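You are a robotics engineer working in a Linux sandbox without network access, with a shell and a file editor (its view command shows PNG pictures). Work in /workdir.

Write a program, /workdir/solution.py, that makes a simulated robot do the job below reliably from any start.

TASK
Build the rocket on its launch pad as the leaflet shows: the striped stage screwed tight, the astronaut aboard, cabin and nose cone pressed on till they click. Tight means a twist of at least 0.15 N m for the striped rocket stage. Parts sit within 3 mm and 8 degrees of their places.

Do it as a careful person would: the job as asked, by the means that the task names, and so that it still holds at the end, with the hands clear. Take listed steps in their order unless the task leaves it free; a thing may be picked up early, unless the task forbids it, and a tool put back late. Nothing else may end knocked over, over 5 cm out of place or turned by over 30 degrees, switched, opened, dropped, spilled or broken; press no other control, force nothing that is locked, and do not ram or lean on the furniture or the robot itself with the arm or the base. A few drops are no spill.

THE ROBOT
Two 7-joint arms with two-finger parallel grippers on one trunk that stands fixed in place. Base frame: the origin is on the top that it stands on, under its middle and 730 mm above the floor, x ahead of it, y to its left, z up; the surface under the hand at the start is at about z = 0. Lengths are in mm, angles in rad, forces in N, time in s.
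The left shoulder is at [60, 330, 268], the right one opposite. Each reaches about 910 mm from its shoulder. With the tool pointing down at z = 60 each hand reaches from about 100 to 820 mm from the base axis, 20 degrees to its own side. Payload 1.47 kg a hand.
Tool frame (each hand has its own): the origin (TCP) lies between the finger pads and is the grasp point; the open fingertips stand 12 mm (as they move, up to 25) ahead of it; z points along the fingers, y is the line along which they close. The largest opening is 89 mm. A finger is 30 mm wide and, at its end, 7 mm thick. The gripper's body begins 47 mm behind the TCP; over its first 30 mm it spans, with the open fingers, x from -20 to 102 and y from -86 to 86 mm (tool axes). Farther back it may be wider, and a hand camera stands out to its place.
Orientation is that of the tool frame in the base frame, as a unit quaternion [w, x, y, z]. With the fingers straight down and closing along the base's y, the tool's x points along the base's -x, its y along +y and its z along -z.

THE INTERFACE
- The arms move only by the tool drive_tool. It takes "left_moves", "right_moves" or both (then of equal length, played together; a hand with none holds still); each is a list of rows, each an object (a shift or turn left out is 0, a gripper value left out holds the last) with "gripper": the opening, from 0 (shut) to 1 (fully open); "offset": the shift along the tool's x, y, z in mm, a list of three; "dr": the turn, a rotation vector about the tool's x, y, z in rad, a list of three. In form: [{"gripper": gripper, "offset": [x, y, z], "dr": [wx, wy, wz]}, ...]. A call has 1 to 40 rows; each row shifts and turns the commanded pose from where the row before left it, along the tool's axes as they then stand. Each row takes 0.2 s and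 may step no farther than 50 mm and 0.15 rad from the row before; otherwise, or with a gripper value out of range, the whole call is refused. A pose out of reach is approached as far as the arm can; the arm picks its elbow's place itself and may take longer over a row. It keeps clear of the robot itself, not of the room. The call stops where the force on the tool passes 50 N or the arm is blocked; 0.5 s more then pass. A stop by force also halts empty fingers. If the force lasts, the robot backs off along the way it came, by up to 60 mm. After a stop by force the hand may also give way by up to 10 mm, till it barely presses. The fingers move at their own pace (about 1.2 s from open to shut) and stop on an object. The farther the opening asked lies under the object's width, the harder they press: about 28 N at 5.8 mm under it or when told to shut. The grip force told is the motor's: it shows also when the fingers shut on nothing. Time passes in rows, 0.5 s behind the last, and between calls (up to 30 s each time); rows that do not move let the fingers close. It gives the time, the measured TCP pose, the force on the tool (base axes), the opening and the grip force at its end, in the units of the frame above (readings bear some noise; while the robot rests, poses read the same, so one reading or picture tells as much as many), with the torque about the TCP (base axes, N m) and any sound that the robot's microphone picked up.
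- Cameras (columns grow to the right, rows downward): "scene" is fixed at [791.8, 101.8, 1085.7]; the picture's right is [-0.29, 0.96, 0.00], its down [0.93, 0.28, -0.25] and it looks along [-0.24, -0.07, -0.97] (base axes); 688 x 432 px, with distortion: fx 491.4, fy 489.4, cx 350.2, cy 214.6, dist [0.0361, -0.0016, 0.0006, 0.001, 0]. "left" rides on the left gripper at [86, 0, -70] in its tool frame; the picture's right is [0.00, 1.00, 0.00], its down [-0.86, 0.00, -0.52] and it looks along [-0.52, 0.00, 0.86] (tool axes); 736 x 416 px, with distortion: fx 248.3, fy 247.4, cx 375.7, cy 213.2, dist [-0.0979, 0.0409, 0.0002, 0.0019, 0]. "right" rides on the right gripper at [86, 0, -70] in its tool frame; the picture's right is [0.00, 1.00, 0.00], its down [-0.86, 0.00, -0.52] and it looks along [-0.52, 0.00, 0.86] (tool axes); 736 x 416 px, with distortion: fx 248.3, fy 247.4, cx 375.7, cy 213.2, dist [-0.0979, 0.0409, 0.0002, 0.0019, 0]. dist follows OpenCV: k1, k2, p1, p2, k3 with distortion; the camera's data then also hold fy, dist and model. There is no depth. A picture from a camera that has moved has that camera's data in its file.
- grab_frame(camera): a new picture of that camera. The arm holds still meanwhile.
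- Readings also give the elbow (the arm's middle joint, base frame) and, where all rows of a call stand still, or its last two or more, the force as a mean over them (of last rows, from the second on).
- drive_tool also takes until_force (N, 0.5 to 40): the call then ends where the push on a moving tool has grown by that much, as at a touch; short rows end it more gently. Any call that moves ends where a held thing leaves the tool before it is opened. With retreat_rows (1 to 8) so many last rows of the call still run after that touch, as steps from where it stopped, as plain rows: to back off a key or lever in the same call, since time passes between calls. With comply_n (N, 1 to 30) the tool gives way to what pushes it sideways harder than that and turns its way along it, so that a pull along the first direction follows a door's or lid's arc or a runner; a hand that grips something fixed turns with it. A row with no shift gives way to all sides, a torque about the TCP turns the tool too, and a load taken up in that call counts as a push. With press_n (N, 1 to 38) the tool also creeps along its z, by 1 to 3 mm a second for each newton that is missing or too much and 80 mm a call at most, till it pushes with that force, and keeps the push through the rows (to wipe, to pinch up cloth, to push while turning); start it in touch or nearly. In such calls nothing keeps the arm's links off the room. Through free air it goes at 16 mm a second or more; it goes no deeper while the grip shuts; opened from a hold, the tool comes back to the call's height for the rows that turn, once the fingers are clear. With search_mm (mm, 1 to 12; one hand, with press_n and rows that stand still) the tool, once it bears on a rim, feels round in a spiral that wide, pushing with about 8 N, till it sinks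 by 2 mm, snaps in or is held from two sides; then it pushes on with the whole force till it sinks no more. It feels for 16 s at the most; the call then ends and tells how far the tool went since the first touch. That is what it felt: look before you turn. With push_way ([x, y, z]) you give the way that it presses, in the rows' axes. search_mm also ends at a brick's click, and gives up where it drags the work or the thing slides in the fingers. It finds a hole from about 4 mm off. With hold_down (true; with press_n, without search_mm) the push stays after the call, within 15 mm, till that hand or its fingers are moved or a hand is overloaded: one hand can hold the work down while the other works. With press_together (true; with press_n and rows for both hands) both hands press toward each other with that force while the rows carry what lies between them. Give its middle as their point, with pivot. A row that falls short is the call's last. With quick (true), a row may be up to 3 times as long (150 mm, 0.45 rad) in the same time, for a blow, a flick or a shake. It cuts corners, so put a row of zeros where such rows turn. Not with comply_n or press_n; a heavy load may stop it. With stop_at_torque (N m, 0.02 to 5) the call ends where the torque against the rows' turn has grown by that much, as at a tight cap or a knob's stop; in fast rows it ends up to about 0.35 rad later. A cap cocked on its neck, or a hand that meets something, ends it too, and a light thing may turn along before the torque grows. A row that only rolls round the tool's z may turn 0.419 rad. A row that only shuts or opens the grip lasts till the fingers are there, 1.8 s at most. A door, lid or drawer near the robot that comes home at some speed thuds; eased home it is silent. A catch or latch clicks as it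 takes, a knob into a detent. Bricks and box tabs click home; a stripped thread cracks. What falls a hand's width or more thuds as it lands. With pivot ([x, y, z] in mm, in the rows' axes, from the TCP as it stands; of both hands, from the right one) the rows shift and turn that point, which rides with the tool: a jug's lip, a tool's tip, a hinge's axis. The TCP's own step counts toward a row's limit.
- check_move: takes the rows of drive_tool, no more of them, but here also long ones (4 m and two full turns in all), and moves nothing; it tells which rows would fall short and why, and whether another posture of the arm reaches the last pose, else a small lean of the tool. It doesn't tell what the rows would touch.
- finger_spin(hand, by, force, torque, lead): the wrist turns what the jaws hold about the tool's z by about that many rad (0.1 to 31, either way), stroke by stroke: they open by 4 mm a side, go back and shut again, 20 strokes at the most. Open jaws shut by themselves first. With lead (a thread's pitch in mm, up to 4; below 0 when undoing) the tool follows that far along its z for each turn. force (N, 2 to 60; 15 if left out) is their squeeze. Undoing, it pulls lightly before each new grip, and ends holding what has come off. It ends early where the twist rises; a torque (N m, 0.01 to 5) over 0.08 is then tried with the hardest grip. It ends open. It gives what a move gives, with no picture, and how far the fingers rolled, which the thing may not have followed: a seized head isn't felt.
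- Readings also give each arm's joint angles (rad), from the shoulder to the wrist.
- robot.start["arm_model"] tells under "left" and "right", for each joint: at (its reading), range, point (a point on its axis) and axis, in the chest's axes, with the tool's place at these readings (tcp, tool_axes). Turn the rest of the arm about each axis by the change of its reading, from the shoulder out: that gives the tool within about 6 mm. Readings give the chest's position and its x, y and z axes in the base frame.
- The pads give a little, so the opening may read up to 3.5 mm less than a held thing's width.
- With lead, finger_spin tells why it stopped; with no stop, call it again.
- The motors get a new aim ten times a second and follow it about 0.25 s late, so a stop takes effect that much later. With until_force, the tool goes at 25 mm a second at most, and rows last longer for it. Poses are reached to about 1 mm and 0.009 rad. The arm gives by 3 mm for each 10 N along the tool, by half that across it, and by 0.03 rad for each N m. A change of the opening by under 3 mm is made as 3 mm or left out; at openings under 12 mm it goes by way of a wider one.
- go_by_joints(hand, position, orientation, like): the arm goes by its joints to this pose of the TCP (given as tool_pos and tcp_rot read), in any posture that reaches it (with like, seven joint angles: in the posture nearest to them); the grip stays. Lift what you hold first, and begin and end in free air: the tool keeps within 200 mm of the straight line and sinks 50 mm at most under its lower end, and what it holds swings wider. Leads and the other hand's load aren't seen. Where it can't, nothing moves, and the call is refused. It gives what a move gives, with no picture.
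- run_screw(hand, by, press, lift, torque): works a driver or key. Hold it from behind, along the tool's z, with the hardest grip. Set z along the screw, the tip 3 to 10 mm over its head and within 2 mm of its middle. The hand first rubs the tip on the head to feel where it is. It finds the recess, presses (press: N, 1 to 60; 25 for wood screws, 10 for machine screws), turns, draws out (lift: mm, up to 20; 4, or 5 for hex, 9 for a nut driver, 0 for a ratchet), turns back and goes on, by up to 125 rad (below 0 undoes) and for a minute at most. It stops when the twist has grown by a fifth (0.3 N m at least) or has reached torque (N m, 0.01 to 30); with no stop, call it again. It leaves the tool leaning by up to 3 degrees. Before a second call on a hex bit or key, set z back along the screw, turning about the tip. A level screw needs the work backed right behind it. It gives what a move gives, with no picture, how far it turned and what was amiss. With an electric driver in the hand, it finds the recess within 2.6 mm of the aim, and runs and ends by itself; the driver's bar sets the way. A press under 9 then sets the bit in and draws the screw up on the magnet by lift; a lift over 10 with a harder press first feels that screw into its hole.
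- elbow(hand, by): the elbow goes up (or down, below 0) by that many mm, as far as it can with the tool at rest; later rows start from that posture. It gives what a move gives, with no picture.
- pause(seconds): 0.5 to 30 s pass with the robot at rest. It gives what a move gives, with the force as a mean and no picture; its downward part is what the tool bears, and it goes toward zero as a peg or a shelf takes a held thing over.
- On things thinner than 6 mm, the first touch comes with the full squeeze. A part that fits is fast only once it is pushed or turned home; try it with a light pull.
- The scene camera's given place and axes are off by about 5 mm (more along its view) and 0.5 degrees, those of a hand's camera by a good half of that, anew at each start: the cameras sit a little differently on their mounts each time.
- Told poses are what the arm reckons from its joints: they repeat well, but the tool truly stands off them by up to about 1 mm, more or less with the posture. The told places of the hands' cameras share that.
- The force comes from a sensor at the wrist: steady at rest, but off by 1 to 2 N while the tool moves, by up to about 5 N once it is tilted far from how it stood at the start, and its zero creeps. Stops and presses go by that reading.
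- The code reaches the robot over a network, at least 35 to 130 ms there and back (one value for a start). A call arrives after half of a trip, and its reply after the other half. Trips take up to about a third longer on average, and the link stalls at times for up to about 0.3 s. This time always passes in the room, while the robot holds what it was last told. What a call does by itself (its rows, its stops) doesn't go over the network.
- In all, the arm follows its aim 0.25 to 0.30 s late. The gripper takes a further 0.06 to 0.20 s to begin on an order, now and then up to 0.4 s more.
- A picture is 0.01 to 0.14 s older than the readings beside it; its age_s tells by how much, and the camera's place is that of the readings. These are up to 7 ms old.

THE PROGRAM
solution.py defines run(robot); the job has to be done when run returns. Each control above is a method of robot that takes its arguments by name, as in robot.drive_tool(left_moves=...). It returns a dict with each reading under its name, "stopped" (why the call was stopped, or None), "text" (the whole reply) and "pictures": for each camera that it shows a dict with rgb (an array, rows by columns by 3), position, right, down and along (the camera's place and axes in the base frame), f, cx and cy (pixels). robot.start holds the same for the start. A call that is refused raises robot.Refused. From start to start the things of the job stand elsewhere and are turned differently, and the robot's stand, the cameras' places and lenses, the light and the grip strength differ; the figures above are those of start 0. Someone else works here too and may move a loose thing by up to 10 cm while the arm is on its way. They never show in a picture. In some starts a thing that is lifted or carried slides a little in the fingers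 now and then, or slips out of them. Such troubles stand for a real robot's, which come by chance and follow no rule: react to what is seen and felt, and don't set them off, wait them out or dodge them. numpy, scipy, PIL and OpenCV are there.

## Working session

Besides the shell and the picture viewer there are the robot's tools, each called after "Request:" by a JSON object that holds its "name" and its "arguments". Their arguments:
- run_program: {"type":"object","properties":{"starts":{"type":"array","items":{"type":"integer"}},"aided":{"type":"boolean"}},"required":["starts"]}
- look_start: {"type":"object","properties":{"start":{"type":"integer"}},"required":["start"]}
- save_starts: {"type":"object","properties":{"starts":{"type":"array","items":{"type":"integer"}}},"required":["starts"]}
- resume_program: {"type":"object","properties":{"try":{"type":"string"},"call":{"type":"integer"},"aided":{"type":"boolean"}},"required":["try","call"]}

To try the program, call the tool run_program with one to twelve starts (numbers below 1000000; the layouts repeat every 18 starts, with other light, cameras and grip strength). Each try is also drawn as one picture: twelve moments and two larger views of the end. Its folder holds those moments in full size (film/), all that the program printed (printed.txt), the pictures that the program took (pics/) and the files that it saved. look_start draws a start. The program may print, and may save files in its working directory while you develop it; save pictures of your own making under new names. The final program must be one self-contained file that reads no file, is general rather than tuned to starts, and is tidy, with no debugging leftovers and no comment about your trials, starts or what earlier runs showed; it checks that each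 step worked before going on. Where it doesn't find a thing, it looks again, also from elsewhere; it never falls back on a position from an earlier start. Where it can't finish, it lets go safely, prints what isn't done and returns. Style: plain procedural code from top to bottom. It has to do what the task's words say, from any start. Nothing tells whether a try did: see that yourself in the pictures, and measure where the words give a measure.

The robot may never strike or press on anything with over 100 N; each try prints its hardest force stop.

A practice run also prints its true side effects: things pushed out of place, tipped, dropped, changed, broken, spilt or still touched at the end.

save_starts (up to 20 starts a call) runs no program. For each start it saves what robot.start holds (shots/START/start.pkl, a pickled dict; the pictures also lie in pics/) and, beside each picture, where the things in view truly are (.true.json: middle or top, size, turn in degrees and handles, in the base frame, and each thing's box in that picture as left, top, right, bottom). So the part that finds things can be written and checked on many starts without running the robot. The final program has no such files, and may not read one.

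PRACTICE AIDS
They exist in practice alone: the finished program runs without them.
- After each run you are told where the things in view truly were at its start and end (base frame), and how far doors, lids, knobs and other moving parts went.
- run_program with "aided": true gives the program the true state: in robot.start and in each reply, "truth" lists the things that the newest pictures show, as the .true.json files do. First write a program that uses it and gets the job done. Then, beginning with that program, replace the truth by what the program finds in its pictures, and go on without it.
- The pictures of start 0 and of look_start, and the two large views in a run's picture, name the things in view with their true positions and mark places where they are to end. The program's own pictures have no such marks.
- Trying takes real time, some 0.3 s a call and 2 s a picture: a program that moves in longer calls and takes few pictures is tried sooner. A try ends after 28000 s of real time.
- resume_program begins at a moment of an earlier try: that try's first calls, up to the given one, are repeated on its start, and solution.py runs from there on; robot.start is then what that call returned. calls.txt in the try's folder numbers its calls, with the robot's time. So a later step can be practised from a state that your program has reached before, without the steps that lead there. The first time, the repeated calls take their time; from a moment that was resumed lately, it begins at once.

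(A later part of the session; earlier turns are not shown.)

View /workdir/start0/pics/000_scene.png

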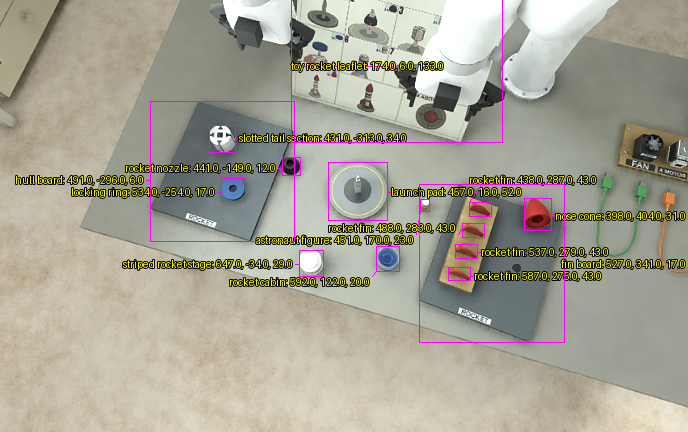

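```bash
cd /workdir; ls runs/013_start0 runs/014_start0 old tmp | head -120; tail -70 runs/013_start0/printed.txt | cut -c1-220
```

```text
old:
src_a
x

runs/013_start0:
calls.txt
film
film.png
pics
printed.txt
shots.pkl
solution.py

runs/014_start0:
calls.txt
film
film.png
pics
printed.txt
shots.pkl
solution.py

tmp:
a.png
all15.sh
b.png
b1.png
b2.png
b3.png
cal0.pkl
cal_018_start19.pkl
cal_018_start21.pkl
core0.py
dev.py
kin.py
m0.png
m1.png
m2.png
mont.py
o1.txt
o2.txt
stop.py
t1.py
t10.py
t11.py
t12.py
t13.py
t14.py
t15.py
t16.py
t17.py
t18.py
t19.py
t2.py
t20.py
t21.py
t22.py
t3.py
t4.py
t5.py
t6.py
t7.py
t8.py
t9.py
tab.py
   . 501.0 drive_tool left  [451.6, 13.9, 185.3] F [-0.1, -0.2, -0.3] gap 47.6 
   . 502.5 drive_tool left {'until_force': 5} [452.0, 13.6, 176.7] F [-0.2, 0.1, 0.9] gap 47.6 stopped in row 3 (left hand): the force on the tool changed by as much as was asked; the commanded pose now lies on the row's
   left over [ 0.31 -0.04  0.98] rot deg [0. 0. 0.]
   . 503.9 drive_tool left  [451.8, 13.9, 176.5] F [0.2, 0.5, 6.4] gap 47.6 
   . 504.7 drive_tool left  [451.7, 14.0, 176.4] F [0.4, -0.3, 7.7] gap 47.6 
   left over [0.01 0.36 0.68] rot deg [0. 0. 0.]
   . 505.8 drive_tool left  [451.8, 14.3, 176.4] F [-0.2, -0.7, 12.0] gap 47.6 
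   . 506.6 drive_tool left  [451.7, 14.4, 176.4] F [0.4, 0.0, 13.2] gap 47.6 
   left over [0.01 0.76 0.68] rot deg [0. 0. 0.]
   . 507.9 drive_tool left  [451.8, 14.4, 176.3] F [0.3, 0.0, 18.5] gap 47.6 
   left over [0.11 0.76 0.58] rot deg [0. 0. 0.]
   . 509.8 drive_tool left  [451.9, 14.3, 176.5] F [0.7, -0.1, 5.3] gap 47.6 
   . 510.9 drive_tool left  [451.8, 14.3, 176.6] F [0.5, 0.1, 1.3] gap 47.6 
   seated cabin [ 0.14 -0.22  0.84] rot deg [-0.53  0.33  0.85]
== checkpoint cabin time 519.8 call 41
===== astronaut
   seen astronaut [449.28 169.25   0.24] rot deg [ -0.45   0.56 -28.99]
   grasp cost 1.1597658090456093
   close [-0.04 -0.13 -0.02] rot deg [0.11 0.3  5.09]
   gripped astronaut 16.0 [-0.4, 0.3, 0.3] 27.7
   in hand, free [-0.64  0.23  1.55] rot deg [0.17 0.06 0.01]
   in hand, free [ 1.25  0.09 -1.4 ] rot deg [-0.06 -0.17  0.02]
   in hand, tight [ 0.02  0.08 -0.05] rot deg [0.02 0.13 0.13]
   base cabin [-0.21  0.01 -0.02] rot deg [0. 0. 0.]
   . 544.0 drive_tool left  [452.0, 13.8, 240.8] F [0.1, 0.0, 0.3] gap 16.0 
   . 546.5 drive_tool left {'until_force': 5} [452.1, 13.3, 213.7] F [-0.3, 0.4, 1.2] gap 16.0 stopped in row 9 (left hand): the force on the tool changed by as much as was asked; the commanded pose now lies on the row's
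   left over [ 0.43 -0.52  3.34] rot deg [0. 0. 0.]
   seated astronaut [ 1.09  3.15 -3.29] rot deg [10.92 -2.75 -2.72]
== checkpoint astronaut time 554.9 call 70
===== nose
[np.float32(0.12), np.float32(0.17), np.float32(0.13), np.float32(0.12), np.float32(0.21), np.float32(0.24), np.float32(0.67), np.float32(0.66), np.float32(0.22), np.float32(0.16), np.float32(0.13), np.float32(0.11)]
   seen nose [425.88 410.75  45.89] rot deg [142.01  -0.11 -87.83]
   grasp cost 8.711874850846298
   close [-0.07 -0.15 -0.09] rot deg [-0.14 -0.1  -6.12]
   gripped nose 54.8 [0.3, -0.4, -0.1] 27.3
   in hand, free [-1.4  0.3  1. ] rot deg [-0.01  0.95  0.04]
real 132 cpu 7 pictures 26
Traceback (most recent call last):
  File "solution.py", line 1029, in run
    try: _run(_Counting(robot))
         ~~~~^^^^^^^^^^^^^^^^^^
  File "solution.py", line 956, in run
    put(name)
    ~~~^^^^^^
  File "solution.py", line 918, in put
    goal = bring(hand, name, 0)
  File "solution.py", line 889, in bring
    k = visit(hand, hovers, 3)
  File "solution.py", line 718, in visit
    travel(hand, choices[k], targets[k])
    ~~~~~~^^^^^^^^^^^^^^^^^^^^^^^^^^^^^^
  File "solution.py", line 646, in travel
    reply = act("go_by_joints", hand=hand, position=second[:3, 3].tolist(), orientation=[w, x, y, z], like=posture.tolist())
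  File "solution.py", line 974, in act
    r = _act(control, **a)
  File "solution.py", line 550, in act
    STATE["now"] = getattr(STATE["robot"], control)(**arguments)
                   ~~~~~~~~~~~~~~~~~~~~~~~~~~~~~~~~^^^^^^^^^^^^^
  File "solution.py", line 1021, in call
    return f(**a)
Refused: it found no way there; nothing moved
```

```bash
cd /workdir; cut -c1-230 runs/014_start0/printed.txt | head -120
```

```text
   . 525.3 drive_tool left {'until_force': 4} [451.3, 14.4, 205.7] F [0.0, 0.1, 0.9] gap 37.6 stopped in row 6 (left hand): the force on the tool changed by as much as was asked; the commanded pose now lies on the row's line, as f
   . 526.5 drive_tool left  [451.4, 14.1, 205.5] F [-0.5, 0.7, 7.8] gap 37.6 
   . 527.4 drive_tool left  [451.3, 14.3, 205.4] F [0.1, -0.2, 8.7] gap 37.6 
   left over [0.03 0.28 0.47] rot deg [0. 0. 0.]
   . 528.6 drive_tool left  [451.0, 14.1, 205.2] F [-0.4, 0.9, 14.2] gap 38.4 
   left over [-0.27  0.08  0.27] rot deg [0. 0. 0.]
   . 529.8 drive_tool left  [450.6, 14.0, 205.0] F [0.1, 0.3, 18.9] gap 38.8 
   . 531.6 drive_tool left  [450.6, 13.8, 204.3] F [-0.2, 0.4, 20.1] gap 40.8 
   left over [-0.67 -0.22 -0.63] rot deg [0. 0. 0.]
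   . 533.4 drive_tool left  [450.2, 13.6, 204.4] F [0.7, -1.6, 25.1] gap 36.0 heard: snap
   . 534.3 drive_tool left  [450.1, 13.4, 204.3] F [-0.5, 0.8, 26.9] gap 36.4 
   left over [-1.17 -0.62 -0.63] rot deg [0. 0. 0.]
   . 535.5 drive_tool left  [450.1, 13.4, 204.1] F [-2.3, 1.4, 33.3] gap 37.2 
   . 536.4 drive_tool left  [450.0, 13.4, 204.3] F [0.6, -0.5, 32.6] gap 36.8 
   left over [-1.27 -0.62 -0.63] rot deg [0. 0. 0.]
   . 538.1 drive_tool left  [450.1, 13.7, 200.4] F [0.9, 0.7, 33.5] gap 51.2 
   . 539.7 drive_tool left  [449.9, 13.6, 203.0] F [0.2, 0.1, 40.0] gap 42.4 
   left over [-1.37 -0.42 -1.93] rot deg [0. 0. 0.]
   . 541.1 drive_tool left  [450.0, 13.9, 203.3] F [0.0, 0.2, 42.0] gap 41.2 
   left over [-1.27 -0.12 -1.63] rot deg [0. 0. 0.]
   . 546.0 drive_tool left  [449.1, 12.7, 204.4] F [-1.3, 0.0, 2.0] gap 37.6 stopped in row 14 (left hand): the held thing left the tool; the commanded pose is now the measured one
   . 547.2 drive_tool left  [449.5, 13.6, 224.0] F [0.2, 0.0, -0.1] gap 37.6 
===== astronaut
   seen astronaut [449.07 169.15   0.69] rot deg [ -0.61   0.72 -32.95]
   grasp cost 1.1297190168112627
   close [ 0.06  0.13 -0.32] rot deg [0.1  0.27 3.09]
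   gripped astronaut 16.0 [0.0, 0.3, 0.5] 27.3
   in hand, free [0.56 0.09 0.  ] rot deg [-0.3  -0.45 -0.04]
   slid px 0.9
   in hand, tight [0.28 0.15 0.02] rot deg [-0.09 -0.06  0.08]
   in hand, free [ 0.52 -0.05 -0.45] rot deg [-0.3  -0.11 -0.01]
   slid px 0.5
   in hand, tight [ 0.08  0.03 -0.01] rot deg [-0.08  0.02 -0.07]
   base cabin [-0.03 -0.51 -0.05] rot deg [ 0.    0.01 -0.  ]
   q [ 0.68  0.08  0.01  1.88 -0.    1.17  0.19] tool z [ 0.01 -0.   -1.  ]
   . 573.6 drive_tool left  [450.7, 14.1, 239.8] F [0.5, 0.2, 0.3] gap 16.0 
   . 577.7 drive_tool left {'until_force': 4} [451.0, 14.0, 211.4] F [0.0, 0.6, 0.1] gap 16.0 stopped in row 17 (left hand): the force on the tool changed by as much as was asked; the commanded pose now lies on the row's line, as 
   left over [0.01 0.14 2.58] rot deg [0. 0. 0.]
   seated astronaut [-1.11 -0.3  -0.5 ] rot deg [-0.46  0.64 12.23]
== checkpoint astronaut time 585.8 call 47
===== nose
[np.float32(0.15), np.float32(0.14), np.float32(0.15), np.float32(0.11), np.float32(0.21), np.float32(0.23), np.float32(0.67), np.float32(0.64), np.float32(0.23), np.float32(0.18), np.float32(0.13), np.float32(0.15)]
   seen nose [425.62 410.67  45.56] rot deg [143.34   4.53 -89.43]
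   grasp cost 8.810944176605922
   close [-0.43 -0.07 -0.19] rot deg [-0.03  0.32 -0.15]
   gripped nose 54.4 [0.4, 0.0, 0.0] 27.9
   in hand, free [-0.39  0.37  0.99] rot deg [-0.    1.55  0.15]
   slid px 2.7
   in hand, tight [-0.16  0.2   0.  ] rot deg [-0.    0.01  0.11]
   in hand, free [-0.13  0.18  1.09] rot deg [-0.    1.41  0.17]
   slid px 3.2
   in hand, tight [-0.04  0.22 -0.  ] rot deg [-0.    0.   -0.21]
   base cabin [-0.32  0.42  0.01] rot deg [0.01 0.   0.01]
   q [ 0.17  0.36  0.    2.46 -1.18 -1.17  0.3 ] tool z [ 0.31 -0.91 -0.26]
   . 625.1 drive_tool left  [448.1, 22.5, 218.3] F [-1.3, -1.3, -0.5] gap 54.4 
   . 628.5 drive_tool left {'until_force': 4} [448.2, 22.7, 197.0] F [-1.5, -1.0, -0.3] gap 54.4 stopped in row 14 (left hand): the force on the tool changed by as much as was asked; the commanded pose now lies on the row's line, 
   left over [-0.18 -0.33  7.9 ] rot deg [0. 0. 0.]
== checkpoint nose on time 632.5 call 86
   . 642.2 drive_tool left {'until_force': 4} [447.9, 11.0, 267.7] F [-0.2, 0.1, 1.3] gap 0.0 stopped in row 6 (left hand): the force on the tool changed by as much as was asked; the commanded pose now lies on the row's line, as f
   . 643.5 drive_tool left  [447.5, 11.4, 267.3] F [0.2, 0.0, 8.1] gap 0.0 
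   left over [-0.31 -0.53  0.1 ] rot deg [0. 0. 0.]
   . 644.7 drive_tool left  [447.8, 11.5, 267.2] F [-0.3, -0.3, 13.1] gap 0.0 
   . 645.5 drive_tool left  [447.8, 11.6, 267.1] F [0.1, -0.4, 15.6] gap 0.0 
   left over [-0.01 -0.33 -0.1 ] rot deg [0. 0. 0.]
   . 646.6 drive_tool left  [447.7, 11.5, 266.9] F [-0.1, -0.1, 19.4] gap 0.0 
   . 647.4 drive_tool left  [447.6, 11.8, 266.0] F [-0.9, 0.5, 19.7] gap 0.0 heard: snap
   left over [-0.21 -0.13 -1.2 ] rot deg [0. 0. 0.]
   . 648.7 drive_tool left  [447.3, 11.9, 265.9] F [-0.2, 0.3, 25.6] gap 0.0 
   . 649.5 drive_tool left  [447.2, 12.1, 265.8] F [0.1, -0.5, 26.3] gap 0.0 
   left over [-0.61  0.17 -1.4 ] rot deg [0. 0. 0.]
   . 650.8 drive_tool left  [447.4, 12.0, 265.8] F [-2.2, 1.2, 32.2] gap 0.0 
   . 651.6 drive_tool left  [447.1, 12.1, 265.7] F [-0.6, 0.1, 32.9] gap 0.0 
   left over [-0.71  0.17 -1.5 ] rot deg [0. 0. 0.]
   . 652.6 drive_tool left  [447.1, 12.3, 265.7] F [-0.4, -0.4, 36.7] gap 0.0 
   . 653.5 drive_tool left  [446.5, 12.2, 266.0] F [0.6, 0.0, 38.1] gap 0.0 
   left over [-1.31  0.27 -1.2 ] rot deg [0. 0. 0.]
   . 654.5 drive_tool left  [446.6, 12.1, 265.9] F [-0.5, 0.9, 42.6] gap 0.0 
   left over [-1.21  0.17 -1.3 ] rot deg [0. 0. 0.]
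   . 658.0 drive_tool left  [447.0, 12.3, 266.5] F [1.5, -2.3, 8.0] gap 0.0 
   . 659.2 drive_tool left  [445.0, 14.4, 280.3] F [-0.1, 0.0, 0.2] gap 0.0 
   seated nose [0.35 0.33 0.2 ] rot deg [0.22 1.19 0.08]
== checkpoint nose time 665.9 call 111
real 249 cpu 7 pictures 20
```

```bash
cd /workdir; cut -c1-200 runs/018_start19/log.txt | head -260
```

```text
   search leaflet 7 680 0.36 at [182.2 -44.3 129.8] tilt 0
   search fin board 7 680 0.25 at [474.2 236.7  17. ] tilt 0
   search hull board 7 680 0.31 at [ 481.2 -394.3    6. ] tilt 0 | truth off [0.2 3.7 0. ] tilt 0 dyaw 0.5
   search pad 7 680 0.25 at [ 413.8 -104.4   51.1] tilt 0 | truth off [ 0.8  1.6 -0.9] tilt 0 dyaw -11.3
   search nozzle 9 680 0.69 at [ 575.7 -183.5   12. ] tilt 0 | truth off [-0.3  0.5 -0. ] tilt 0 dyaw 0.0
   search stage 9 680 0.49 at [ 651.6 -161.6   28.9] tilt 1 | truth off [-0.4  0.4 -0.1] tilt 0 dyaw 0.0
   search tail 9 680 0.41 at [ 418.6 -293.3   34.4] tilt 0 | truth off [ 0.6 -0.3  0.4] tilt 0 dyaw -0.0
   search cabin 9 680 0.41 at [587.5 254.2  29.1] tilt 3 | truth off [-0.5  1.2 -2.9] tilt 0 dyaw -0.0
   search ring 9 680 0.67 at [ 392.6 -397.2   17.8] tilt 2 | truth off [ 0.6 -0.2  0.8] tilt 0 dyaw -0.0
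   search nose 9 680 0.54 at [509.3  89.9  20.9] tilt 113 | truth off [0.3 0.9 0.9] tilt 115 dyaw 0.0
   search astronaut 9 680 0.42 at [418.   54.7  27.8] tilt 1 | truth off [0.  0.7 4.8] tilt 0 dyaw 0.0
   search pad 10 140 0.50 at [ 412.3 -106.3   52.7] tilt 0 | truth off [-0.7 -0.3  0.7] tilt 0 dyaw -2.8
   pad at [ 412.5 -105.8   52.2] tilt 0 | truth off [-0.5  0.2  0.2] tilt 0 dyaw -0.6 {'left': [1.4, -0.9, -6.1, -4.0, -3.3, 2.9], 'right': [-1.7, -2.4, 1.4, -0.9, 1.2, 3.0], 'scene': [-2.9, -1.5, 7.5
== 0 make_room pad time 72.2 call 46 real 92 shots 19
== 1 put_on nozzle time 73.2 call 47 real 93 shots 19
   search nozzle 2 130 0.77 at [ 576.4 -183.9   12.6] tilt 0 | truth off [0.4 0.1 0.6] tilt 0 dyaw -0.0
   seat check [164.41 -76.39 -11.47] deg [-0.06  0.05 -4.95]
   mounting cost right 3.424219259950776
   last look, share 0.72 [-0.    0.04  0.05] deg [ 0.   -0.   -1.01]
   gripped nozzle 40.0 27.7
   in hand, share 0.74 slid 1.8 [-0.23  0.25 -0.65] deg [ 0.26  0.26 -0.01]
   in hand, share 0.74 slid 0.5 [ 0.42  0.06 -0.54] deg [ 0.15  0.17 -0.02]
   pad moved [-0.26 -0.21  0.14] deg [-0.    0.   -0.27]
   guide pad [ 0.   -0.    0.01] deg [-0.  0.  0.]
   left 23.1 [-0.14 -0.02] [ 0.2   0.   -0.1  -0.01  0.04  0.  ]
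   seated share 0.48
   seat check [-0.37  0.2  -1.37] deg [ 0.15 -0.09 -0.97]
== 2 put_on tail time 109.3 call 71 real 141 shots 25
   search stage 2 130 none
   search tail 2 130 0.43 at [ 418.6 -293.    34. ] tilt 0 | truth off [0.6 0.  0. ] tilt 0 dyaw -0.3
   seat check [   5.39 -186.95  -23.94] deg [-0.04  0.06 19.63]
   mounting cost right 0.3827351452625316
   last look, share 0.59 [-0.04 -0.05  0.12] deg [-0.01 -0.   -0.  ]
   gripped tail 48.0 27.8
   in hand, share 0.45 slid 2.9 [-0.98  0.13 -0.39] deg [0.03 0.2  0.16]
   in hand, share 0.29 slid 0.8 [-0.05  0.04 -0.28] deg [-0.03  0.16 -0.06]
   pad moved [-0.05 -0.17 -0.11] deg [-0.01  0.   -0.63]
   guide pad [-0.02 -0.03  0.  ] deg [-0.  0.  0.]
   left 0.3 [-0.33  0.19] [-0.8  -0.3   0.8  -0.01 -0.02  0.01]
   seated share 0.49
   seat check [ 0.12  0.01 -0.28] deg [-0.06 -0.12  0.6 ]
== 3 put_on fin 1 time 147.5 call 98 real 193 shots 31
   search fin 1 2 130 0.46 at [531.8 170.1  43.3] tilt 2 | truth off [-0.2  1.1  0.3] tilt 2 dyaw -0.6
   seat check [ 241.39 -111.42   -5.4 ] deg [ 0.33  1.67 -5.65]
   mounting cost left 2.9489862828561746
   last look, share 0.31 [ 0.37  0.45 -0.79] deg [-0.08 -0.43 -0.35]
   gripped fin 1 4.0 26.4
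   in hand, share 0.53 slid 5.0 [ 0.91  1.01 -3.5 ] deg [ 0.32 -0.51  0.07]
   in hand, share 0.55 slid 1.4 [ 0.37 -0.01 -0.88] deg [-0.35 -0.75  0.02]
   pad moved [-0.35  0.91  0.59] deg [-0.07  0.03  0.5 ]
   guide tail [0.06 0.08 0.01] deg [-0.02 -0.   -0.02]
   left 2.8 [-0.5  -1.07] [-1.3  -1.4   1.9   0.06 -0.14  0.  ]
   left 2.5 [-0.5  -1.07] [-1.2   0.7   0.9   0.06 -0.09 -0.01]
   seated share 0.32
   seat check [-0.72 -1.01  1.78] deg [-0.59  0.15  0.14]
== 4 put_on fin 2 time 186.8 call 129 real 249 shots 37
   search fin 2 2 130 0.46 at [481.  175.7  43.3] tilt 2 | truth off [-0.   0.7  0.3] tilt 2 dyaw 0.1
   seat check [ 49.41 257.62  -5.49] deg [-0.79  1.58 83.93]
   mounting cost left 3.0146875613373534
   last look, share 0.33 [ 0.3   0.42 -1.05] deg [-0.28 -0.58 -0.33]
   gripped fin 2 4.0 25.7
   in hand, share 0.49 slid 10.0 [ 1.57  0.98 -3.58] deg [ 0.34 -6.01  0.09]
   in hand, share 0.54 slid 0.6 [ 0.12  0.06 -0.38] deg [-0.39  0.05  0.01]
   pad moved [ 0.71 -0.88 -0.22] deg [ 0.07 -0.01 -0.13]
   guide tail [ 0.01 -0.09  0.01] deg [ 0.   -0.01  0.03]
   left 30.5 [-0.43 -0.32] [-0.6  -0.8  -0.3   0.11  0.04  0.02]
   left 30.7 [-1.13 -0.12] [-0.9   0.5  -0.5   0.02  0.02  0.02]
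   left 30.8 [-1.33  0.28] [-1.2  -0.2  -0.4   0.07  0.04  0.02]
   left 31.0 [-1.33  0.38] [-0.6   0.1  -0.2  -0.02  0.01  0.  ]
   left 30.6 [-1.23 -0.22] [0.   0.2  0.1  0.05 0.01 0.02]
   left 30.7 [-1.23 -0.42] [-0.2   0.1   0.1   0.11 -0.01  0.04]
   left 32.6 [-0.93 -0.72] [-1.4  -0.2  -1.1   0.11 -0.03  0.03]
   left 30.9 [-0.23 -0.82] [-1.7   0.1  -0.1   0.09  0.03  0.03]
   left 30.7 [-0.13  0.18] [-1.5  -0.5  -0.5   0.07  0.03  0.01]
   left 30.7 [-0.03  0.68] [-0.9  -1.   -0.3   0.09 -0.02 -0.01]
   left 29.9 [-0.73  0.98] [-0.1  -0.7   0.2   0.1  -0.05  0.  ]
   left 29.9 [-0.73  0.88] [ 0.9  -0.4   0.    0.09 -0.05  0.02]
   left 29.8 [-0.93 -0.62] [ 1.2   0.   -0.1   0.1  -0.05  0.04]
   left 29.9 [-0.73 -0.92] [ 0.6   0.   -0.9   0.17 -0.04  0.06]
   left 30.1 [-0.73 -1.32] [-0.2   1.1  -0.8   0.12 -0.    0.08]
   left 31.5 [-0.23 -1.82] [-1.    0.8  -0.5   0.13 -0.07  0.07]
   left 31.3 [ 0.07 -1.82] [-1.7  -0.2  -0.5   0.13 -0.03  0.04]
   left 31.0 [ 1.27 -0.82] [-1.6  -0.6  -0.9   0.16  0.04  0.04]
   left 30.6 [1.47 0.08] [-1.7  -0.9  -0.8   0.05 -0.04 -0.01]
   left 30.8 [1.77 0.78] [-0.3  -1.1   0.    0.04  0.06 -0.04]
   left 29.9 [1.07 1.18] [-0.4  -1.    0.1   0.02 -0.01 -0.04]
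   left 30.1 [0.77 1.78] [ 1.2  -0.5   0.2   0.09 -0.05  0.01]
   left 30.7 [0.57 1.58] [ 2.9  -0.9  -0.4   0.1  -0.07  0.  ]
   left 30.7 [0.37 0.78] [ 2.9  -0.8  -0.3   0.09 -0.07 -0.01]
   left 30.7 [0.27 0.48] [ 2.9  -0.4  -0.7   0.08 -0.06 -0.01]
   left 30.6 [-0.33  0.38] [ 2.3   1.3  -0.3   0.12 -0.07  0.07]
   left 32.0 [-0.83 -0.62] [ 0.3   1.2  -0.6   0.15 -0.05  0.07]
   left 33.8 [-0.83 -2.82] [-0.2   1.4  -0.4   0.08  0.06  0.08]
   left 33.8 [-0.03 -3.12] [-3.1  -0.2  -0.1   0.16  0.04  0.05]
   left 33.0 [ 1.27 -2.42] [-1.4  -0.3  -0.9   0.12  0.06  0.04]
   left 32.1 [ 2.07 -2.22] [-1.6   0.   -0.4   0.07  0.05  0.03]
put_on fin 2: the fin 2 does not go in
   search fin 2 2 130 0.47 at [399.4 313.1  30.6] tilt 31 | truth off [-0.6  0.1 -0.4] tilt 33 dyaw -0.7
   seat check [   6.25 -421.54  -26.25] deg [ 25.   -25.05  87.49]
   mounting cost left 3.0960247650127872
   last look, share 0.54 [0.12 1.14 0.54] deg [ 0.16  0.23 -1.19]
   gripped fin 2 4.0 25.8
   in hand, share 0.53 slid 5.3 [ 1.43  0.98 -3.76] deg [ 0.18 -2.06  0.08]
   in hand, share 0.59 slid 0.4 [-0.08  0.    0.2 ] deg [-0.15  0.2   0.02]
   pad moved [ 2.51 -1.01  0.26] deg [ 0.03 -0.07  0.91]
   guide tail [-0.08 -0.04  0.01] deg [ 0.   -0.01  0.03]
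   left 42.3 [-0.1   0.01] [ 0.3   0.   -0.2   0.    0.03 -0.01]
   left 2.7 [0.4  1.01] [ 2.9  -2.1   0.1  -0.03  0.08 -0.07]
   left 2.4 [-0.4   0.81] [-1.3  -0.3  -0.1   0.    0.06 -0.01]
   seated share 0.25
   seat check [-0.94  0.68  2.14] deg [ 0.78  0.13 -0.49]
== 5 put_on fin 3 time 359.2 call 284 real 542 shots 48
   search fin 3 2 130 0.40 at [430.8 181.   44.2] tilt 1 | truth off [-0.2  0.   1.2] tilt 2 dyaw -0.2
   seat check [  2.97 263.52  -5.68] deg [-0.27  1.29 81.34]
   mounting cost left 3.3313768270647435
   last look, share 0.21 [0.24 0.84 0.18] deg [ 0.51 -0.07 -1.17]
   gripped fin 3 4.3 25.7
   in hand, share 0.55 slid 3.3 [ 1.11  0.98 -2.5 ] deg [ 0.22 -0.35  0.08]
   in hand, share 0.57 slid 3.3 [ 1.08  1.02 -2.5 ] deg [ 0.19 -0.73  0.08]
   pad moved [-0.37  2.54 -0.07] deg [-0.01  0.06 -0.47]
   guide tail [ 0.03  0.06 -0.01] deg [-0.    0.01 -0.38]
   left 40.5 [ 0.19 -0.33] [-0.2   0.1   0.1   0.04 -0.04 -0.01]
   left 40.3 [ 1.39 -0.03] [-0.4   0.3   0.5  -0.01 -0.03  0.  ]
   left 40.2 [0.49 0.57] [-0.2   0.3   0.7   0.01  0.01 -0.02]
   left 40.3 [0.29 0.07] [-0.1   0.1   1.    0.01  0.02 -0.02]
   left 40.1 [-0.31 -0.53] [-0.3   0.1   1.   -0.01 -0.    0.  ]
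   left 39.9 [ 0.09 -1.33] [-0.4   0.7   0.4  -0.09 -0.06 -0.01]
   left 0.3 [ 0.59 -1.03] [-0.8   0.2   1.    0.   -0.07 -0.01]
   seated share 0.46
   seat check [-0.2   0.39  0.53] deg [0.21 0.05 0.14]
== 6 put_on fin 4 time 412.9 call 330 real 608 shots 54
   search fin 4 2 130 0.30 at [369.2 183.3  32.5] tilt 3 | truth off [-10.8  -4.7 -10.5] tilt 2 dyaw 35.9
   seat check [-279.39  -34.    -16.92] deg [   0.74    2.59 -150.13]
   mounting cost left inf
   mounting cost right inf
put_on fin 4: no grasp for the fin 4
   search fin 4 2 130 0.27 at [369.5 182.5  33.1] tilt 3 | truth off [-10.5  -5.5  -9.9] tilt 2 dyaw 34.3
   seat check [-278.56  -33.2   -15.74] deg [   1.05    4.77 -152.51]
   mounting cost left inf
   mounting cost right inf
put_on fin 4: no grasp for the fin 4
   search fin 4 2 130 0.54 at [380.6 188.4  43.3] tilt 2 | truth off [0.6 0.4 0.3] tilt 2 dyaw -0.0
   seat check [-281.13  -37.23   -5.81] deg [ -2.62  -0.28 173.25]
   mounting cost right 4.023319802607009
   last look, share 0.51 [-0.07  0.57 -0.13] deg [ 0.33  0.03 -0.53]
   gripped fin 4 4.0 25.9
   in hand, share 0.64 slid 1.8 [ 0.89  0.16 -1.54] deg [ 0.1  -0.72  0.02]
   in hand, share 0.67 slid 1.4 [ 0.66 -0.01 -1.13] deg [ 0.03 -0.64  0.  ]
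   pad moved [-0.63 -1.82 -0.44] deg [0.   0.   0.24]
   guide tail [ 0.01  0.04 -0.03] deg [ 0.    0.   -0.24]
   left 40.4 [0.96 0.14] [-0.1   0.1   0.2   0.02 -0.01  0.  ]
   left 40.4 [ 1.76 -0.26] [-0.4   0.    0.2   0.01 -0.07  0.  ]
   left 40.5 [0.76 0.24] [ 0.   -0.3   0.3   0.02  0.    0.  ]
   left 40.3 [0.46 0.34] [-0.2  -0.1   0.4   0.01 -0.01 -0.01]
   left 0.1 [ 0.16 -0.06] [ 0.1   0.    1.7   0.03 -0.02 -0.01]
   seated share 0.39
   seat check [-0.13 -0.15  0.7 ] deg [0.07 0.05 0.8 ]
== 7 put_on ring time 490.8 call 385 real 690 shots 64
   search cabin 2 130 none
   search ring 2 130 0.71 at [ 391.9 -396.8   17. ] tilt 0 | truth off [-0.1  0.2 -0. ] tilt 0 dyaw 0.0
   seat check [-125.36 -264.72  -68.13] deg [-0.06 -0.03  6.7 ]
   mounting cost right 3.816359525067288
   last look, share 0.64 [-0.11  0.05  0.1 ] deg [ 0.    0.   -0.73]
   gripped ring 51.6 27.7
   in hand, share 0.65 slid 1.6 [-0.75  0.24 -0.07] deg [ 0.16 -0.03  0.03]
   in hand, share 0.67 slid 0.2 [-0.17  0.07  0.13] deg [ 0.08 -0.11  0.01]
   pad moved [-0.4  -0.03 -0.28] deg [ 0.01 -0.01  0.08]
   guide pad [0.07 0.11 0.02] deg [-0.    0.   -0.01]
   left 0.4 [-0.39  0.31] [-0.1  -0.2   0.8   0.02  0.02  0.  ]
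   seated share 0.65
   seat check [ 0.54  0.14 -0.18] deg [ 0.14  0.18 -0.02]
== 8 put_on stage time 524.5 call 409 real 731 shots 70
   search stage 2 130 0.60 at [ 652.2 -161.9   29.4] tilt 0 | truth off [0.2 0.1 0.4] tilt 0 dyaw 0.0
   seat check [241.05 -52.34 -88.93] deg [-0.06 -0.04 -0.44]
   mounting cost right 0.003982931171881
   last look, share 0.34 [ 0.01 -0.01 -0.06] deg [-0.   -0.   -3.58]
   gripped stage 48.0 27.4
   in hand, share 0.05 slid 1.4 [-0.7   0.22  0.06] deg [0.06 0.09 0.03]
   in hand, share 0.14 slid 0.3 [-0.06  0.04  0.  ] deg [ 0.05  0.15 -0.01]
   pad moved [-0.07  0.37 -0.41] deg [-0.02 -0.01 -0.08]
   guide pad [0.08 0.05 0.01] deg [-0.  0.  0.]
   left 6.1 [-0.33 -0.13] [-1.3  -0.2   0.8  -0.01 -0.06 -0.01]
   seated share 0.17
   seat check [ 0.6   0.11 -1.48] deg [-0.02  0.05  0.01]
== 9 screw_tight stage time 554.8 call 434 real 767 shots 76
   stage from tool [-0.36  0.41 48.25] deg [ -30.97 -177.28   -0.06]
   roll -1.3 twist 0.03 [-0.9  -1.5  14.9  -0.18  0.13  0.03] [ 411.7 -104.1  138.3]
   roll -0.0 twist 0.03 [ 2.1   0.4  13.1   0.01  0.1   0.03] [ 411.6 -104.4  137.9]
   roll 1.3 twist 0.02 [ 1.3   1.6  12.1  -0.41  0.19  0.02] [ 411.7 -104.5  137.5]
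   roll 2.59 twist 0.03 [-0.9  -1.9  14.8   0.03  0.1   0.03] [ 411.6 -104.4  137.2]
   stage from tool [-0.39  2.4  44.58] deg [ -31.53 -177.16   -0.11]
   roll -1.3 twist 0.02 [ 0.2  -0.4  12.6  -0.15  0.12  0.02] [ 411.5 -104.5  135.2]
   roll 0.0 twist 0.02 [ 0.2  -0.2  12.7  -0.17  0.1   0.02] [ 411.4 -104.5  135. ]
   roll 1.3 twist -0.03 [ 0.7   0.2  13.2  -0.2   0.39 -0.03] [ 411.4 -104.2  134.7]
   roll 2.59 twist 0.01 [ 0.8   0.   10.5   0.08  0.06  0.01] [ 411.4 -104.3  134.4]
   stage from tool [-1.2   1.75 40.41] deg [ -31.67 -177.11   -0.15]
   roll -1.29 twist 0.01 [-0.1  -1.6  13.6  -0.25  0.32  0.01] [ 411.7 -104.9  132.7]
   roll 0.0 twist 0.03 [-3.6  -1.2  15.7  -0.22  0.07  0.03] [ 411.3 -104.8  132.1]
   roll 1.31 twist 0.03 [ 3.    2.5  11.1  -0.49  0.2   0.03] [ 411.2 -104.4  131.9]
   roll 2.59 twist 0.02 [ 2.6  -0.3  11.8  -0.2   0.12  0.02] [ 411.9 -103.9  131.6]
   stage from tool [-0.79  1.25 36.6 ] deg [ -31.24 -177.16   -0.16]
   roll -1.31 twist 0.01 [-0.8  -0.2  13.3  -0.15  0.09  0.01] [ 411.4 -105.3  129.2]
   roll 0.0 twist 0.02 [-2.9  -1.   13.9  -0.11  0.07  0.02] [ 410.7 -104.8  128.9]
   roll 1.3 twist -0.01 [ 0.1   2.   12.9  -0.2   0.19 -0.01] [ 410.9 -103.7  128.3]
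   roll 2.59 twist -0.03 [ 2.4   1.5  11.4   0.14  0.16 -0.03] [ 411.9 -103.6  128.3]
   stage from tool [-0.9   1.25 31.85] deg [ -31.44 -177.06   -0.14]
   roll -1.3 twist 0.03 [ 0.7   0.2  13.4  -0.27  0.4   0.03] [ 411.6 -104.9  126.4]
   roll 0.01 twist 0.01 [-2.9  -0.8  14.8  -0.14  0.09  0.01] [ 411.1 -104.7  126.1]
   roll 1.31 twist 0.01 [ 0.1   1.9  12.7  -0.21  0.08  0.01] [ 411.5 -104.1  125.8]
   roll 1.79 twist -0.09 [-0.5  -0.6   1.2   0.09  0.09 -0.09] [ 411.6 -104.   125.7]
   roll 1.8 twist -0.11 [-0.9   0.1   1.1   0.07  0.03 -0.11] [ 411.3 -104.1  125.6]
   roll 1.82 twist -0.13 [ 0.4  -0.7   0.6   0.13  0.06 -0.13] [ 411.2 -104.4  125.5]
   roll 1.83 twist -0.17 [ 0.7  -0.3   0.2  -0.02 -0.03 -0.17] [ 410.8 -104.2  125.4]
   roll 1.83 twist -0.09 [ 0.4  -1.2   0.9  -0.11  0.09 -0.09] [ 410.9 -104.5  125.4]
   roll 1.83 twist 0.1 [-1.   -0.3   0.9   0.13 -0.02  0.1 ] [ 410.6 -104.6  125.4]
   roll 1.83 twist -0.04 [-1.8  -1.4   2.2   0.05 -0.01 -0.04] [ 410.4 -104.7  125.3]
   roll 1.83 twist 0.09 [-1.7  -1.    1.5   0.14  0.02  0.09] [ 410.3 -105.1  125.1]
   roll 1.83 twist -0.04 [-1.2  -1.6   1.2   0.1  -0.01 -0.04] [ 410.  -105.2  125.1]
   roll 1.83 twist -0.13 [-0.8  -2.1   1.5   0.09  0.09 -0.13] [ 410.  -105.6  125. ]
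   roll 1.83 twist -0.11 [-0.4  -1.2   0.7   0.01 -0.08 -0.11] [ 409.8 -105.5  125.1]
   roll 1.83 twist -0.13 [ 0.3  -1.9   0.3   0.08 -0.11 -0.13] [ 409.6 -106.   124.9]
   roll 1.83 twist -0.05 [-1.   -2.1   1.   -0.15  0.2  -0.05] [ 408.9 -106.4  124.4]
   roll 1.84 twist -0.02 [-2.   -1.4   0.8   0.07 -0.03 -0.02] [ 408.5 -106.4  124.2]
   roll 1.84 twist 0.05 [-1.1  -1.8   1.4   0.14  0.2   0.05] [ 408.2 -107.   123.9]
   roll 1.84 twist 0.01 [-1.3  -1.4   0.8   0.09  0.    0.01] [ 407.8 -107.2  123.7]
   roll 1.84 twist -0.06 [ 0.8  -0.6   0.2   0.    0.02 -0.06] [ 408.  -107.5  123.5]
   roll 1.84 twist -0.12 [-2.   -1.6   1.    0.07 -0.08 -0.12] [ 407.7 -107.8  123.4]
   roll 1.84 twist 0.05 [-0.2   0.1   0.2   0.1  -0.11  0.05] [ 407.4 -108.2  123.1]
   roll 1.84 twist 0.1 [-1.3 -0.6  0.6  0.1  0.1  0.1] [ 407.1 -108.4  123. ]
   roll 1.84 twist -0.04 [-1.3  -2.5   1.3  -0.05 -0.05 -0.04] [ 407.1 -108.9  122.9]
   roll 1.84 twist 0.03 [-1.1  -1.4   0.    0.25 -0.02  0.03] [ 406.3 -109.3  122.7]
   roll 1.83 twist 0.06 [-1.8  -2.7   1.5   0.11  0.06  0.06] [ 406.2 -110.3  122.5]
   roll 1.83 twist -0.12 [-2.7  -1.5   2.    0.06 -0.01 -0.12] [ 405.9 -110.6  122.3]
   roll 1.82 twist -0.04 [-0.6  -2.7   0.8   0.15 -0.04 -0.04] [ 405.6 -111.8  122.3]
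   roll 1.82 twist -0.05 [-1.6  -2.3   1.2   0.1  -0.06 -0.05] [ 405.3 -112.   122.2]
   roll 1.82 twist -0.04 [-0.1  -2.6   0.4   0.03  0.12 -0.04] [ 405.2 -112.6  121.9]
   roll 1.83 twist -0.01 [-0.3  -2.5   1.1   0.15 -0.02 -0.01] [ 404.9 -113.3  121.5]
   roll 1.83 twist -0.09 [-1.5  -2.    1.1   0.11 -0.05 -0.09] [ 404.6 -113.5  121.4]
   roll 1.83 twist -0.03 [-1.4  -2.9   1.3   0.04 -0.07 -0.03] [ 404.4 -114.   121.4]
   roll 1.82 twist 0.1 [-1.8  -1.8   1.5   0.22  0.04  0.1 ] [ 404.2 -114.3  121.3]
   roll 1.82 twist -0.08 [-1.2  -2.7   1.3   0.03  0.07 -0.08] [ 403.9 -114.5  121.2]
   roll 1.81 twist -0.01 [-0.2  -3.3   1.    0.11 -0.03 -0.01] [ 404.5 -115.3  121. ]
   roll 1.81 twist -0.16 [-1.5  -1.7   1.9   0.03 -0.04 -0.16] [ 404.1 -115.2  120.9]
   roll 1.81 twist 0.03 [-1.6  -2.1   0.2   0.05  0.01 -0.06] [ 403.4 -115.4  120.7]
   roll 1.8 twist -0.02 [-1.   -2.4   0.5   0.22 -0.04 -0.02] [ 403.3 -115.8  120.6]
   roll 1.8 twist -0.04 [-1.5  -3.4   1.2   0.01 -0.07 -0.04] [ 403.1 -116.3  120.3]
   roll 1.79 twist -0.04 [-1.4  -3.3   1.3   0.1  -0.07 -0.04] [ 403.4 -117.1  120.3]
   roll 1.78 twist 0.01 [-0.8  -2.5   1.2   0.22  0.    0.01] [ 403.4 -117.3  120.2]
   roll 1.78 twist 0.04 [-1.7  -2.1   1.6   0.08 -0.07  0.04] [ 403.2 -117.4  120.1]
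   roll 1.78 twist 0.01 [-1.3  -3.    1.3   0.06  0.03  0.01] [ 402.9 -118.1  120.2]
   roll 1.78 twist 0.0 [-1.4  -2.8   1.1   0.06 -0.14  0.  ] [ 402.8 -118.6  120. ]
   roll 1.78 twist -0.09 [-0.1  -1.7   0.2   0.01  0.   -0.09] [ 402.4 -119.3  119.8]
   roll 1.77 twist -0.1 [-1.8  -2.3   2.    0.1  -0.04 -0.1 ] [ 402.1 -119.8  119.7]
   roll 1.77 twist 0.0 [-1.1  -1.4   0.8  -0.11 -0.1   0.  ] [ 402.  -119.8  119.5]
   roll 1.76 twist -0.08 [-1.5  -2.5   1.4   0.12 -0.08 -0.08] [ 401.8 -120.   119.4]
   roll 1.75 twist -0.03 [ 0.6  -0.3   0.3   0.14  0.05 -0.03] [ 401.2 -120.7  119.1]
   roll 1.75 twist -0.03 [-1.1  -2.2   0.9   0.16  0.01 -0.03] [ 401.3 -121.2  118.9]
   roll 1.76 twist 0.07 [-2.8  -1.1   1.4   0.22  0.05  0.07] [ 401.  -121.1  118.6]
   roll 1.75 twist -0.02 [-0.6  -2.5   0.9   0.06 -0.01 -0.02] [ 401.  -121.6  118.5]
   roll 1.75 twist -0.13 [-2.3  -2.8   1.8  -0.04 -0.05 -0.13] [ 400.6 -122.1  118.8]
```

```bash
cd /workdir; for r in 010 011 012 013; do echo == $r; wc -l runs/${r}_start0/printed.txt; done; grep -n -i 'twist\|torque\|tight' runs/012_start0/printed.txt | cut -c1-200 | tail -70; head -40 runs/013_start0/printed.txt | cut -c1-200
```

```text
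== 010
35 runs/010_start0/printed.txt
== 011
78 runs/011_start0/printed.txt
== 012
96 runs/012_start0/printed.txt
== 013
81 runs/013_start0/printed.txt
5:   . 331.0 drive_tool right {'stop_at_torque': 0.08} [457.0, 15.9, 141.9] F [0.6, -0.7, 10.4] gap 48.0 
6:   . 334.3 drive_tool right {'stop_at_torque': 0.08} [457.2, 16.0, 141.7] F [0.7, 1.0, 8.4] gap 48.0 
16:   . 351.6 drive_tool right {'stop_at_torque': 0.08} [457.5, 16.1, 138.8] F [1.8, -0.2, 7.7] gap 47.6 
17:   . 357.4 drive_tool right {'stop_at_torque': 0.08} [456.8, 15.5, 138.3] F [-1.1, -1.0, 6.8] gap 47.6 
26:   . 376.1 drive_tool right {'stop_at_torque': 0.08} [457.6, 15.7, 136.5] F [5.4, 0.8, 5.7] gap 47.6 
27:   . 382.0 drive_tool right {'stop_at_torque': 0.08} [454.0, 14.0, 136.5] F [-3.3, -4.9, 10.1] gap 47.6 
37:   . 402.9 drive_tool right {'stop_at_torque': 0.08} [452.6, 15.0, 134.6] F [-5.4, -4.4, 11.7] gap 47.6 
38:   . 408.7 drive_tool right {'stop_at_torque': 0.08} [453.4, 16.2, 134.2] F [-0.4, 1.1, 6.7] gap 47.6 
46:   . 425.1 drive_tool right {'stop_at_torque': 0.08} [453.9, 15.6, 132.9] F [2.6, -0.4, 5.7] gap 47.2 
47:   . 432.5 drive_tool right {'stop_at_torque': 0.08} [452.9, 15.2, 132.4] F [-0.8, -1.9, 6.6] gap 47.2 
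56:   . 449.9 drive_tool right {'stop_at_torque': 0.08} [453.1, 14.8, 131.7] F [0.2, 1.1, 0.4] gap 47.6 stopped in row 26 (right hand): the torque grew by the amount asked; the commanded pose is now t
   pad moved [-0.27 -0.85 -0.  ] rot deg [-0. -0. -0.]
===== cabin
   seen cabin [591.14 121.61  -0.57] rot deg [-0.48 -0.16 94.56]
   grasp cost 0.08471569545733644
   close [-0.14  0.03 -0.07] rot deg [  0.18  -0.08 -11.82]
   gripped cabin 47.6 [0.0, 0.2, 0.6] 27.6
   in hand, free [ 0.38  0.19 -0.63] rot deg [-0.06  0.18 -0.01]
   in hand, tight [-0.05  0.13 -0.12] rot deg [-0.08  0.07 -0.08]
   in hand, free [ 0.31  0.07 -0.38] rot deg [ 0.03  0.06 -0.  ]
   in hand, tight [ 0.05  0.03 -0.09] rot deg [-0.01  0.01  0.01]
   base stage [-0.48 -0.53  0.02] rot deg [ 0. -0. -0.]
   . 501.0 drive_tool left  [451.6, 13.9, 185.3] F [-0.1, -0.2, -0.3] gap 47.6 
   . 502.5 drive_tool left {'until_force': 5} [452.0, 13.6, 176.7] F [-0.2, 0.1, 0.9] gap 47.6 stopped in row 3 (left hand): the force on the tool changed by as much as was asked; the commanded pose n
   left over [ 0.31 -0.04  0.98] rot deg [0. 0. 0.]
   . 503.9 drive_tool left  [451.8, 13.9, 176.5] F [0.2, 0.5, 6.4] gap 47.6 
   . 504.7 drive_tool left  [451.7, 14.0, 176.4] F [0.4, -0.3, 7.7] gap 47.6 
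   left over [0.01 0.36 0.68] rot deg [0. 0. 0.]
   . 505.8 drive_tool left  [451.8, 14.3, 176.4] F [-0.2, -0.7, 12.0] gap 47.6 
   . 506.6 drive_tool left  [451.7, 14.4, 176.4] F [0.4, 0.0, 13.2] gap 47.6 
   left over [0.01 0.76 0.68] rot deg [0. 0. 0.]
   . 507.9 drive_tool left  [451.8, 14.4, 176.3] F [0.3, 0.0, 18.5] gap 47.6 
   left over [0.11 0.76 0.58] rot deg [0. 0. 0.]
   . 509.8 drive_tool left  [451.9, 14.3, 176.5] F [0.7, -0.1, 5.3] gap 47.6 
   . 510.9 drive_tool left  [451.8, 14.3, 176.6] F [0.5, 0.1, 1.3] gap 47.6 
   seated cabin [ 0.14 -0.22  0.84] rot deg [-0.53  0.33  0.85]
== checkpoint cabin time 519.8 call 41
===== astronaut
   seen astronaut [449.28 169.25   0.24] rot deg [ -0.45   0.56 -28.99]
   grasp cost 1.1597658090456093
   close [-0.04 -0.13 -0.02] rot deg [0.11 0.3  5.09]
   gripped astronaut 16.0 [-0.4, 0.3, 0.3] 27.7
   in hand, free [-0.64  0.23  1.55] rot deg [0.17 0.06 0.01]
   in hand, free [ 1.25  0.09 -1.4 ] rot deg [-0.06 -0.17  0.02]
   in hand, tight [ 0.02  0.08 -0.05] rot deg [0.02 0.13 0.13]
   base cabin [-0.21  0.01 -0.02] rot deg [0. 0. 0.]
   . 544.0 drive_tool left  [452.0, 13.8, 240.8] F [0.1, 0.0, 0.3] gap 16.0 
   . 546.5 drive_tool left {'until_force': 5} [452.1, 13.3, 213.7] F [-0.3, 0.4, 1.2] gap 16.0 stopped in row 9 (left hand): the force on the tool changed by as much as was asked; the commanded pose n
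   left over [ 0.43 -0.52  3.34] rot deg [0. 0. 0.]
   seated astronaut [ 1.09  3.15 -3.29] rot deg [10.92 -2.75 -2.72]
== checkpoint astronaut time 554.9 call 70
```

```bash
cd /workdir; sed -n 44,96p runs/012_start0/printed.txt | cut -c1-220; grep -n 'def screw' -A60 runs/012_start0/solution.py | head -90
```

```text
   . 417.4 drive_tool right  [453.1, 15.8, 133.5] F [0.0, -3.4, 0.8] gap 47.2 
   . 418.8 drive_tool right  [453.2, 15.6, 133.5] F [0.2, -1.8, 9.0] gap 47.2 
   . 425.1 drive_tool right {'stop_at_torque': 0.08} [453.9, 15.6, 132.9] F [2.6, -0.4, 5.7] gap 47.2 
   . 432.5 drive_tool right {'stop_at_torque': 0.08} [452.9, 15.2, 132.4] F [-0.8, -1.9, 6.6] gap 47.2 
    [('launch p', [453.0, 15.0, 52.0], 111.0), ('striped ', [453.0, 15.0, 119.0], -38.0)] T [0.12, -0.35, 0.02] aim [451.22  13.68 122.55]
   . 433.6 drive_tool right  [453.1, 15.3, 132.5] F [1.5, -1.2, 1.6] gap 47.2 
   . 434.9 drive_tool right  [451.9, 14.9, 131.2] F [0.3, -1.0, 0.0] gap 62.4 
   . 436.9 drive_tool right  [451.5, 14.5, 131.0] F [0.2, -0.8, 0.1] gap 62.4 
   . 439.0 drive_tool right  [451.8, 14.5, 131.6] F [0.2, -0.9, -0.1] gap 62.4 
   . 441.0 drive_tool right  [451.9, 15.6, 132.0] F [-0.8, 1.5, 2.2] gap 47.6 
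   . 442.2 drive_tool right  [451.9, 15.7, 132.0] F [0.4, -0.5, 8.5] gap 47.6 
   . 443.1 drive_tool right  [451.9, 15.7, 132.0] F [-0.4, -1.3, 10.1] gap 47.6 
   . 449.9 drive_tool right {'stop_at_torque': 0.08} [453.1, 14.8, 131.7] F [0.2, 1.1, 0.4] gap 47.6 stopped in row 26 (right hand): the torque grew by the amount asked; the commanded pose is now the measured one
    [('launch p', [452.0, 14.0, 52.0], 109.0), ('striped ', [452.0, 14.0, 118.0], -178.0)] T [0.17, 0.03, -0.1] aim [453.1  14.8 131.7]
   . 451.7 drive_tool right  [453.1, 14.8, 131.7] F [0.1, -1.7, 12.2] gap 47.6 
   . 452.7 drive_tool right  [453.0, 14.7, 131.7] F [0.3, -0.7, 14.5] gap 47.6 
   . 453.8 drive_tool right  [453.0, 14.7, 131.7] F [0.3, -0.8, 14.5] gap 47.6 
      T [ 0.    0.   14.5  -0.22  0.06  0.1 ] yaw 45.28286710798139
   . 454.8 drive_tool right  [453.0, 14.7, 131.7] F [0.2, -0.9, 14.4] gap 47.6 
      T [-0.1  -0.1  14.4  -0.21  0.06  0.12] yaw 44.30351187755079
   . 455.9 drive_tool right  [453.0, 14.6, 131.7] F [0.2, -0.9, 14.3] gap 47.6 
      T [-0.1  -0.1  14.3  -0.22  0.07  0.1 ] yaw 42.92098845227082
   . 456.9 drive_tool right  [453.0, 14.6, 131.7] F [0.2, -1.1, 14.2] gap 47.6 
      T [-0.1  -0.3  14.2  -0.19  0.06  0.11] yaw 42.08959038380894
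   . 458.0 drive_tool right  [453.0, 14.6, 131.7] F [0.2, -1.4, 14.4] gap 47.6 
      T [-0.1  -0.6  14.4  -0.18  0.07  0.15] yaw 40.85533408371508
   . 459.0 drive_tool right  [453.0, 14.6, 131.7] F [0.4, -1.4, 14.2] gap 47.6 
      T [ 0.1  -0.6  14.2  -0.22  0.08  0.17] yaw 39.98370172407946
   . 460.0 drive_tool right  [453.0, 14.5, 131.7] F [-0.3, -2.0, 14.1] gap 47.6 
      T [-0.6  -1.2  14.1  -0.07 -0.12  0.17] yaw 38.53471601933363
   . 461.1 drive_tool right  [453.0, 14.5, 131.7] F [0.1, -1.9, 13.9] gap 47.6 
      T [-0.2  -1.1  13.9  -0.14 -0.19  0.1 ] yaw 37.44828032215101
   . 462.1 drive_tool right  [453.0, 14.5, 131.7] F [-0.4, -1.9, 14.2] gap 47.6 
      T [-0.7  -1.1  14.2  -0.14 -0.18  0.23] yaw 36.46990919848612
   . 463.2 drive_tool right  [453.1, 14.5, 131.7] F [-0.3, -2.1, 14.4] gap 47.6 
      T [-0.6  -1.3  14.4  -0.09 -0.14  0.25] yaw 35.164694513025694
   . 464.2 drive_tool right  [453.1, 14.5, 131.7] F [-0.3, -2.1, 14.5] gap 47.6 
      T [-0.6  -1.3  14.5  -0.06 -0.08  0.24] yaw 34.44003737044396
   . 465.2 drive_tool right  [453.1, 14.5, 131.7] F [-0.5, -2.0, 14.3] gap 47.6 
      T [-0.8  -1.2  14.3  -0.05 -0.11  0.27] yaw 33.243258180183574
   . 466.3 drive_tool right  [453.1, 14.5, 131.7] F [-0.2, -1.7, 14.2] gap 47.6 
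      T [-0.5  -0.9  14.2  -0.08 -0.09  0.23] yaw 32.15679292897808
   . 467.3 drive_tool right  [453.1, 14.4, 131.7] F [-0.3, -1.6, 14.2] gap 47.6 
      T [-0.6  -0.8  14.2  -0.15 -0.18  0.26] yaw 30.850366778909223
   . 468.4 drive_tool right  [453.1, 14.4, 131.7] F [-0.8, -1.7, 14.3] gap 47.6 
      T [-1.1  -0.9  14.3  -0.16 -0.27  0.41] yaw 29.794782142195917
    [('launch p', [452.0, 14.0, 52.0], 109.0), ('striped ', [452.0, 14.0, 118.0], 165.0)] T [-0.02, -0.23, 0.41] aim [449.83  12.74 121.51]
   . 469.9 drive_tool right  [453.1, 14.3, 131.5] F [0.0, -1.1, 0.3] gap 61.6 
    [('launch p', [452.0, 14.0, 52.0], 109.0), ('striped ', [452.0, 14.0, 118.0], 165.0)] T [0.16, 0.0, 0.01] aim [449.83  12.74 121.51]
   . 471.1 drive_tool right  [449.6, 12.7, 181.3] F [0.0, -1.1, -0.1] gap 61.6 
   . 472.2 pause right {'seconds': 0.5} [449.7, 12.6, 181.3] F [0.2, -0.9, 0.0] gap 61.6 
== checkpoint screwed time 472.2 call 79
real 380 cpu 1 pictures 9
```

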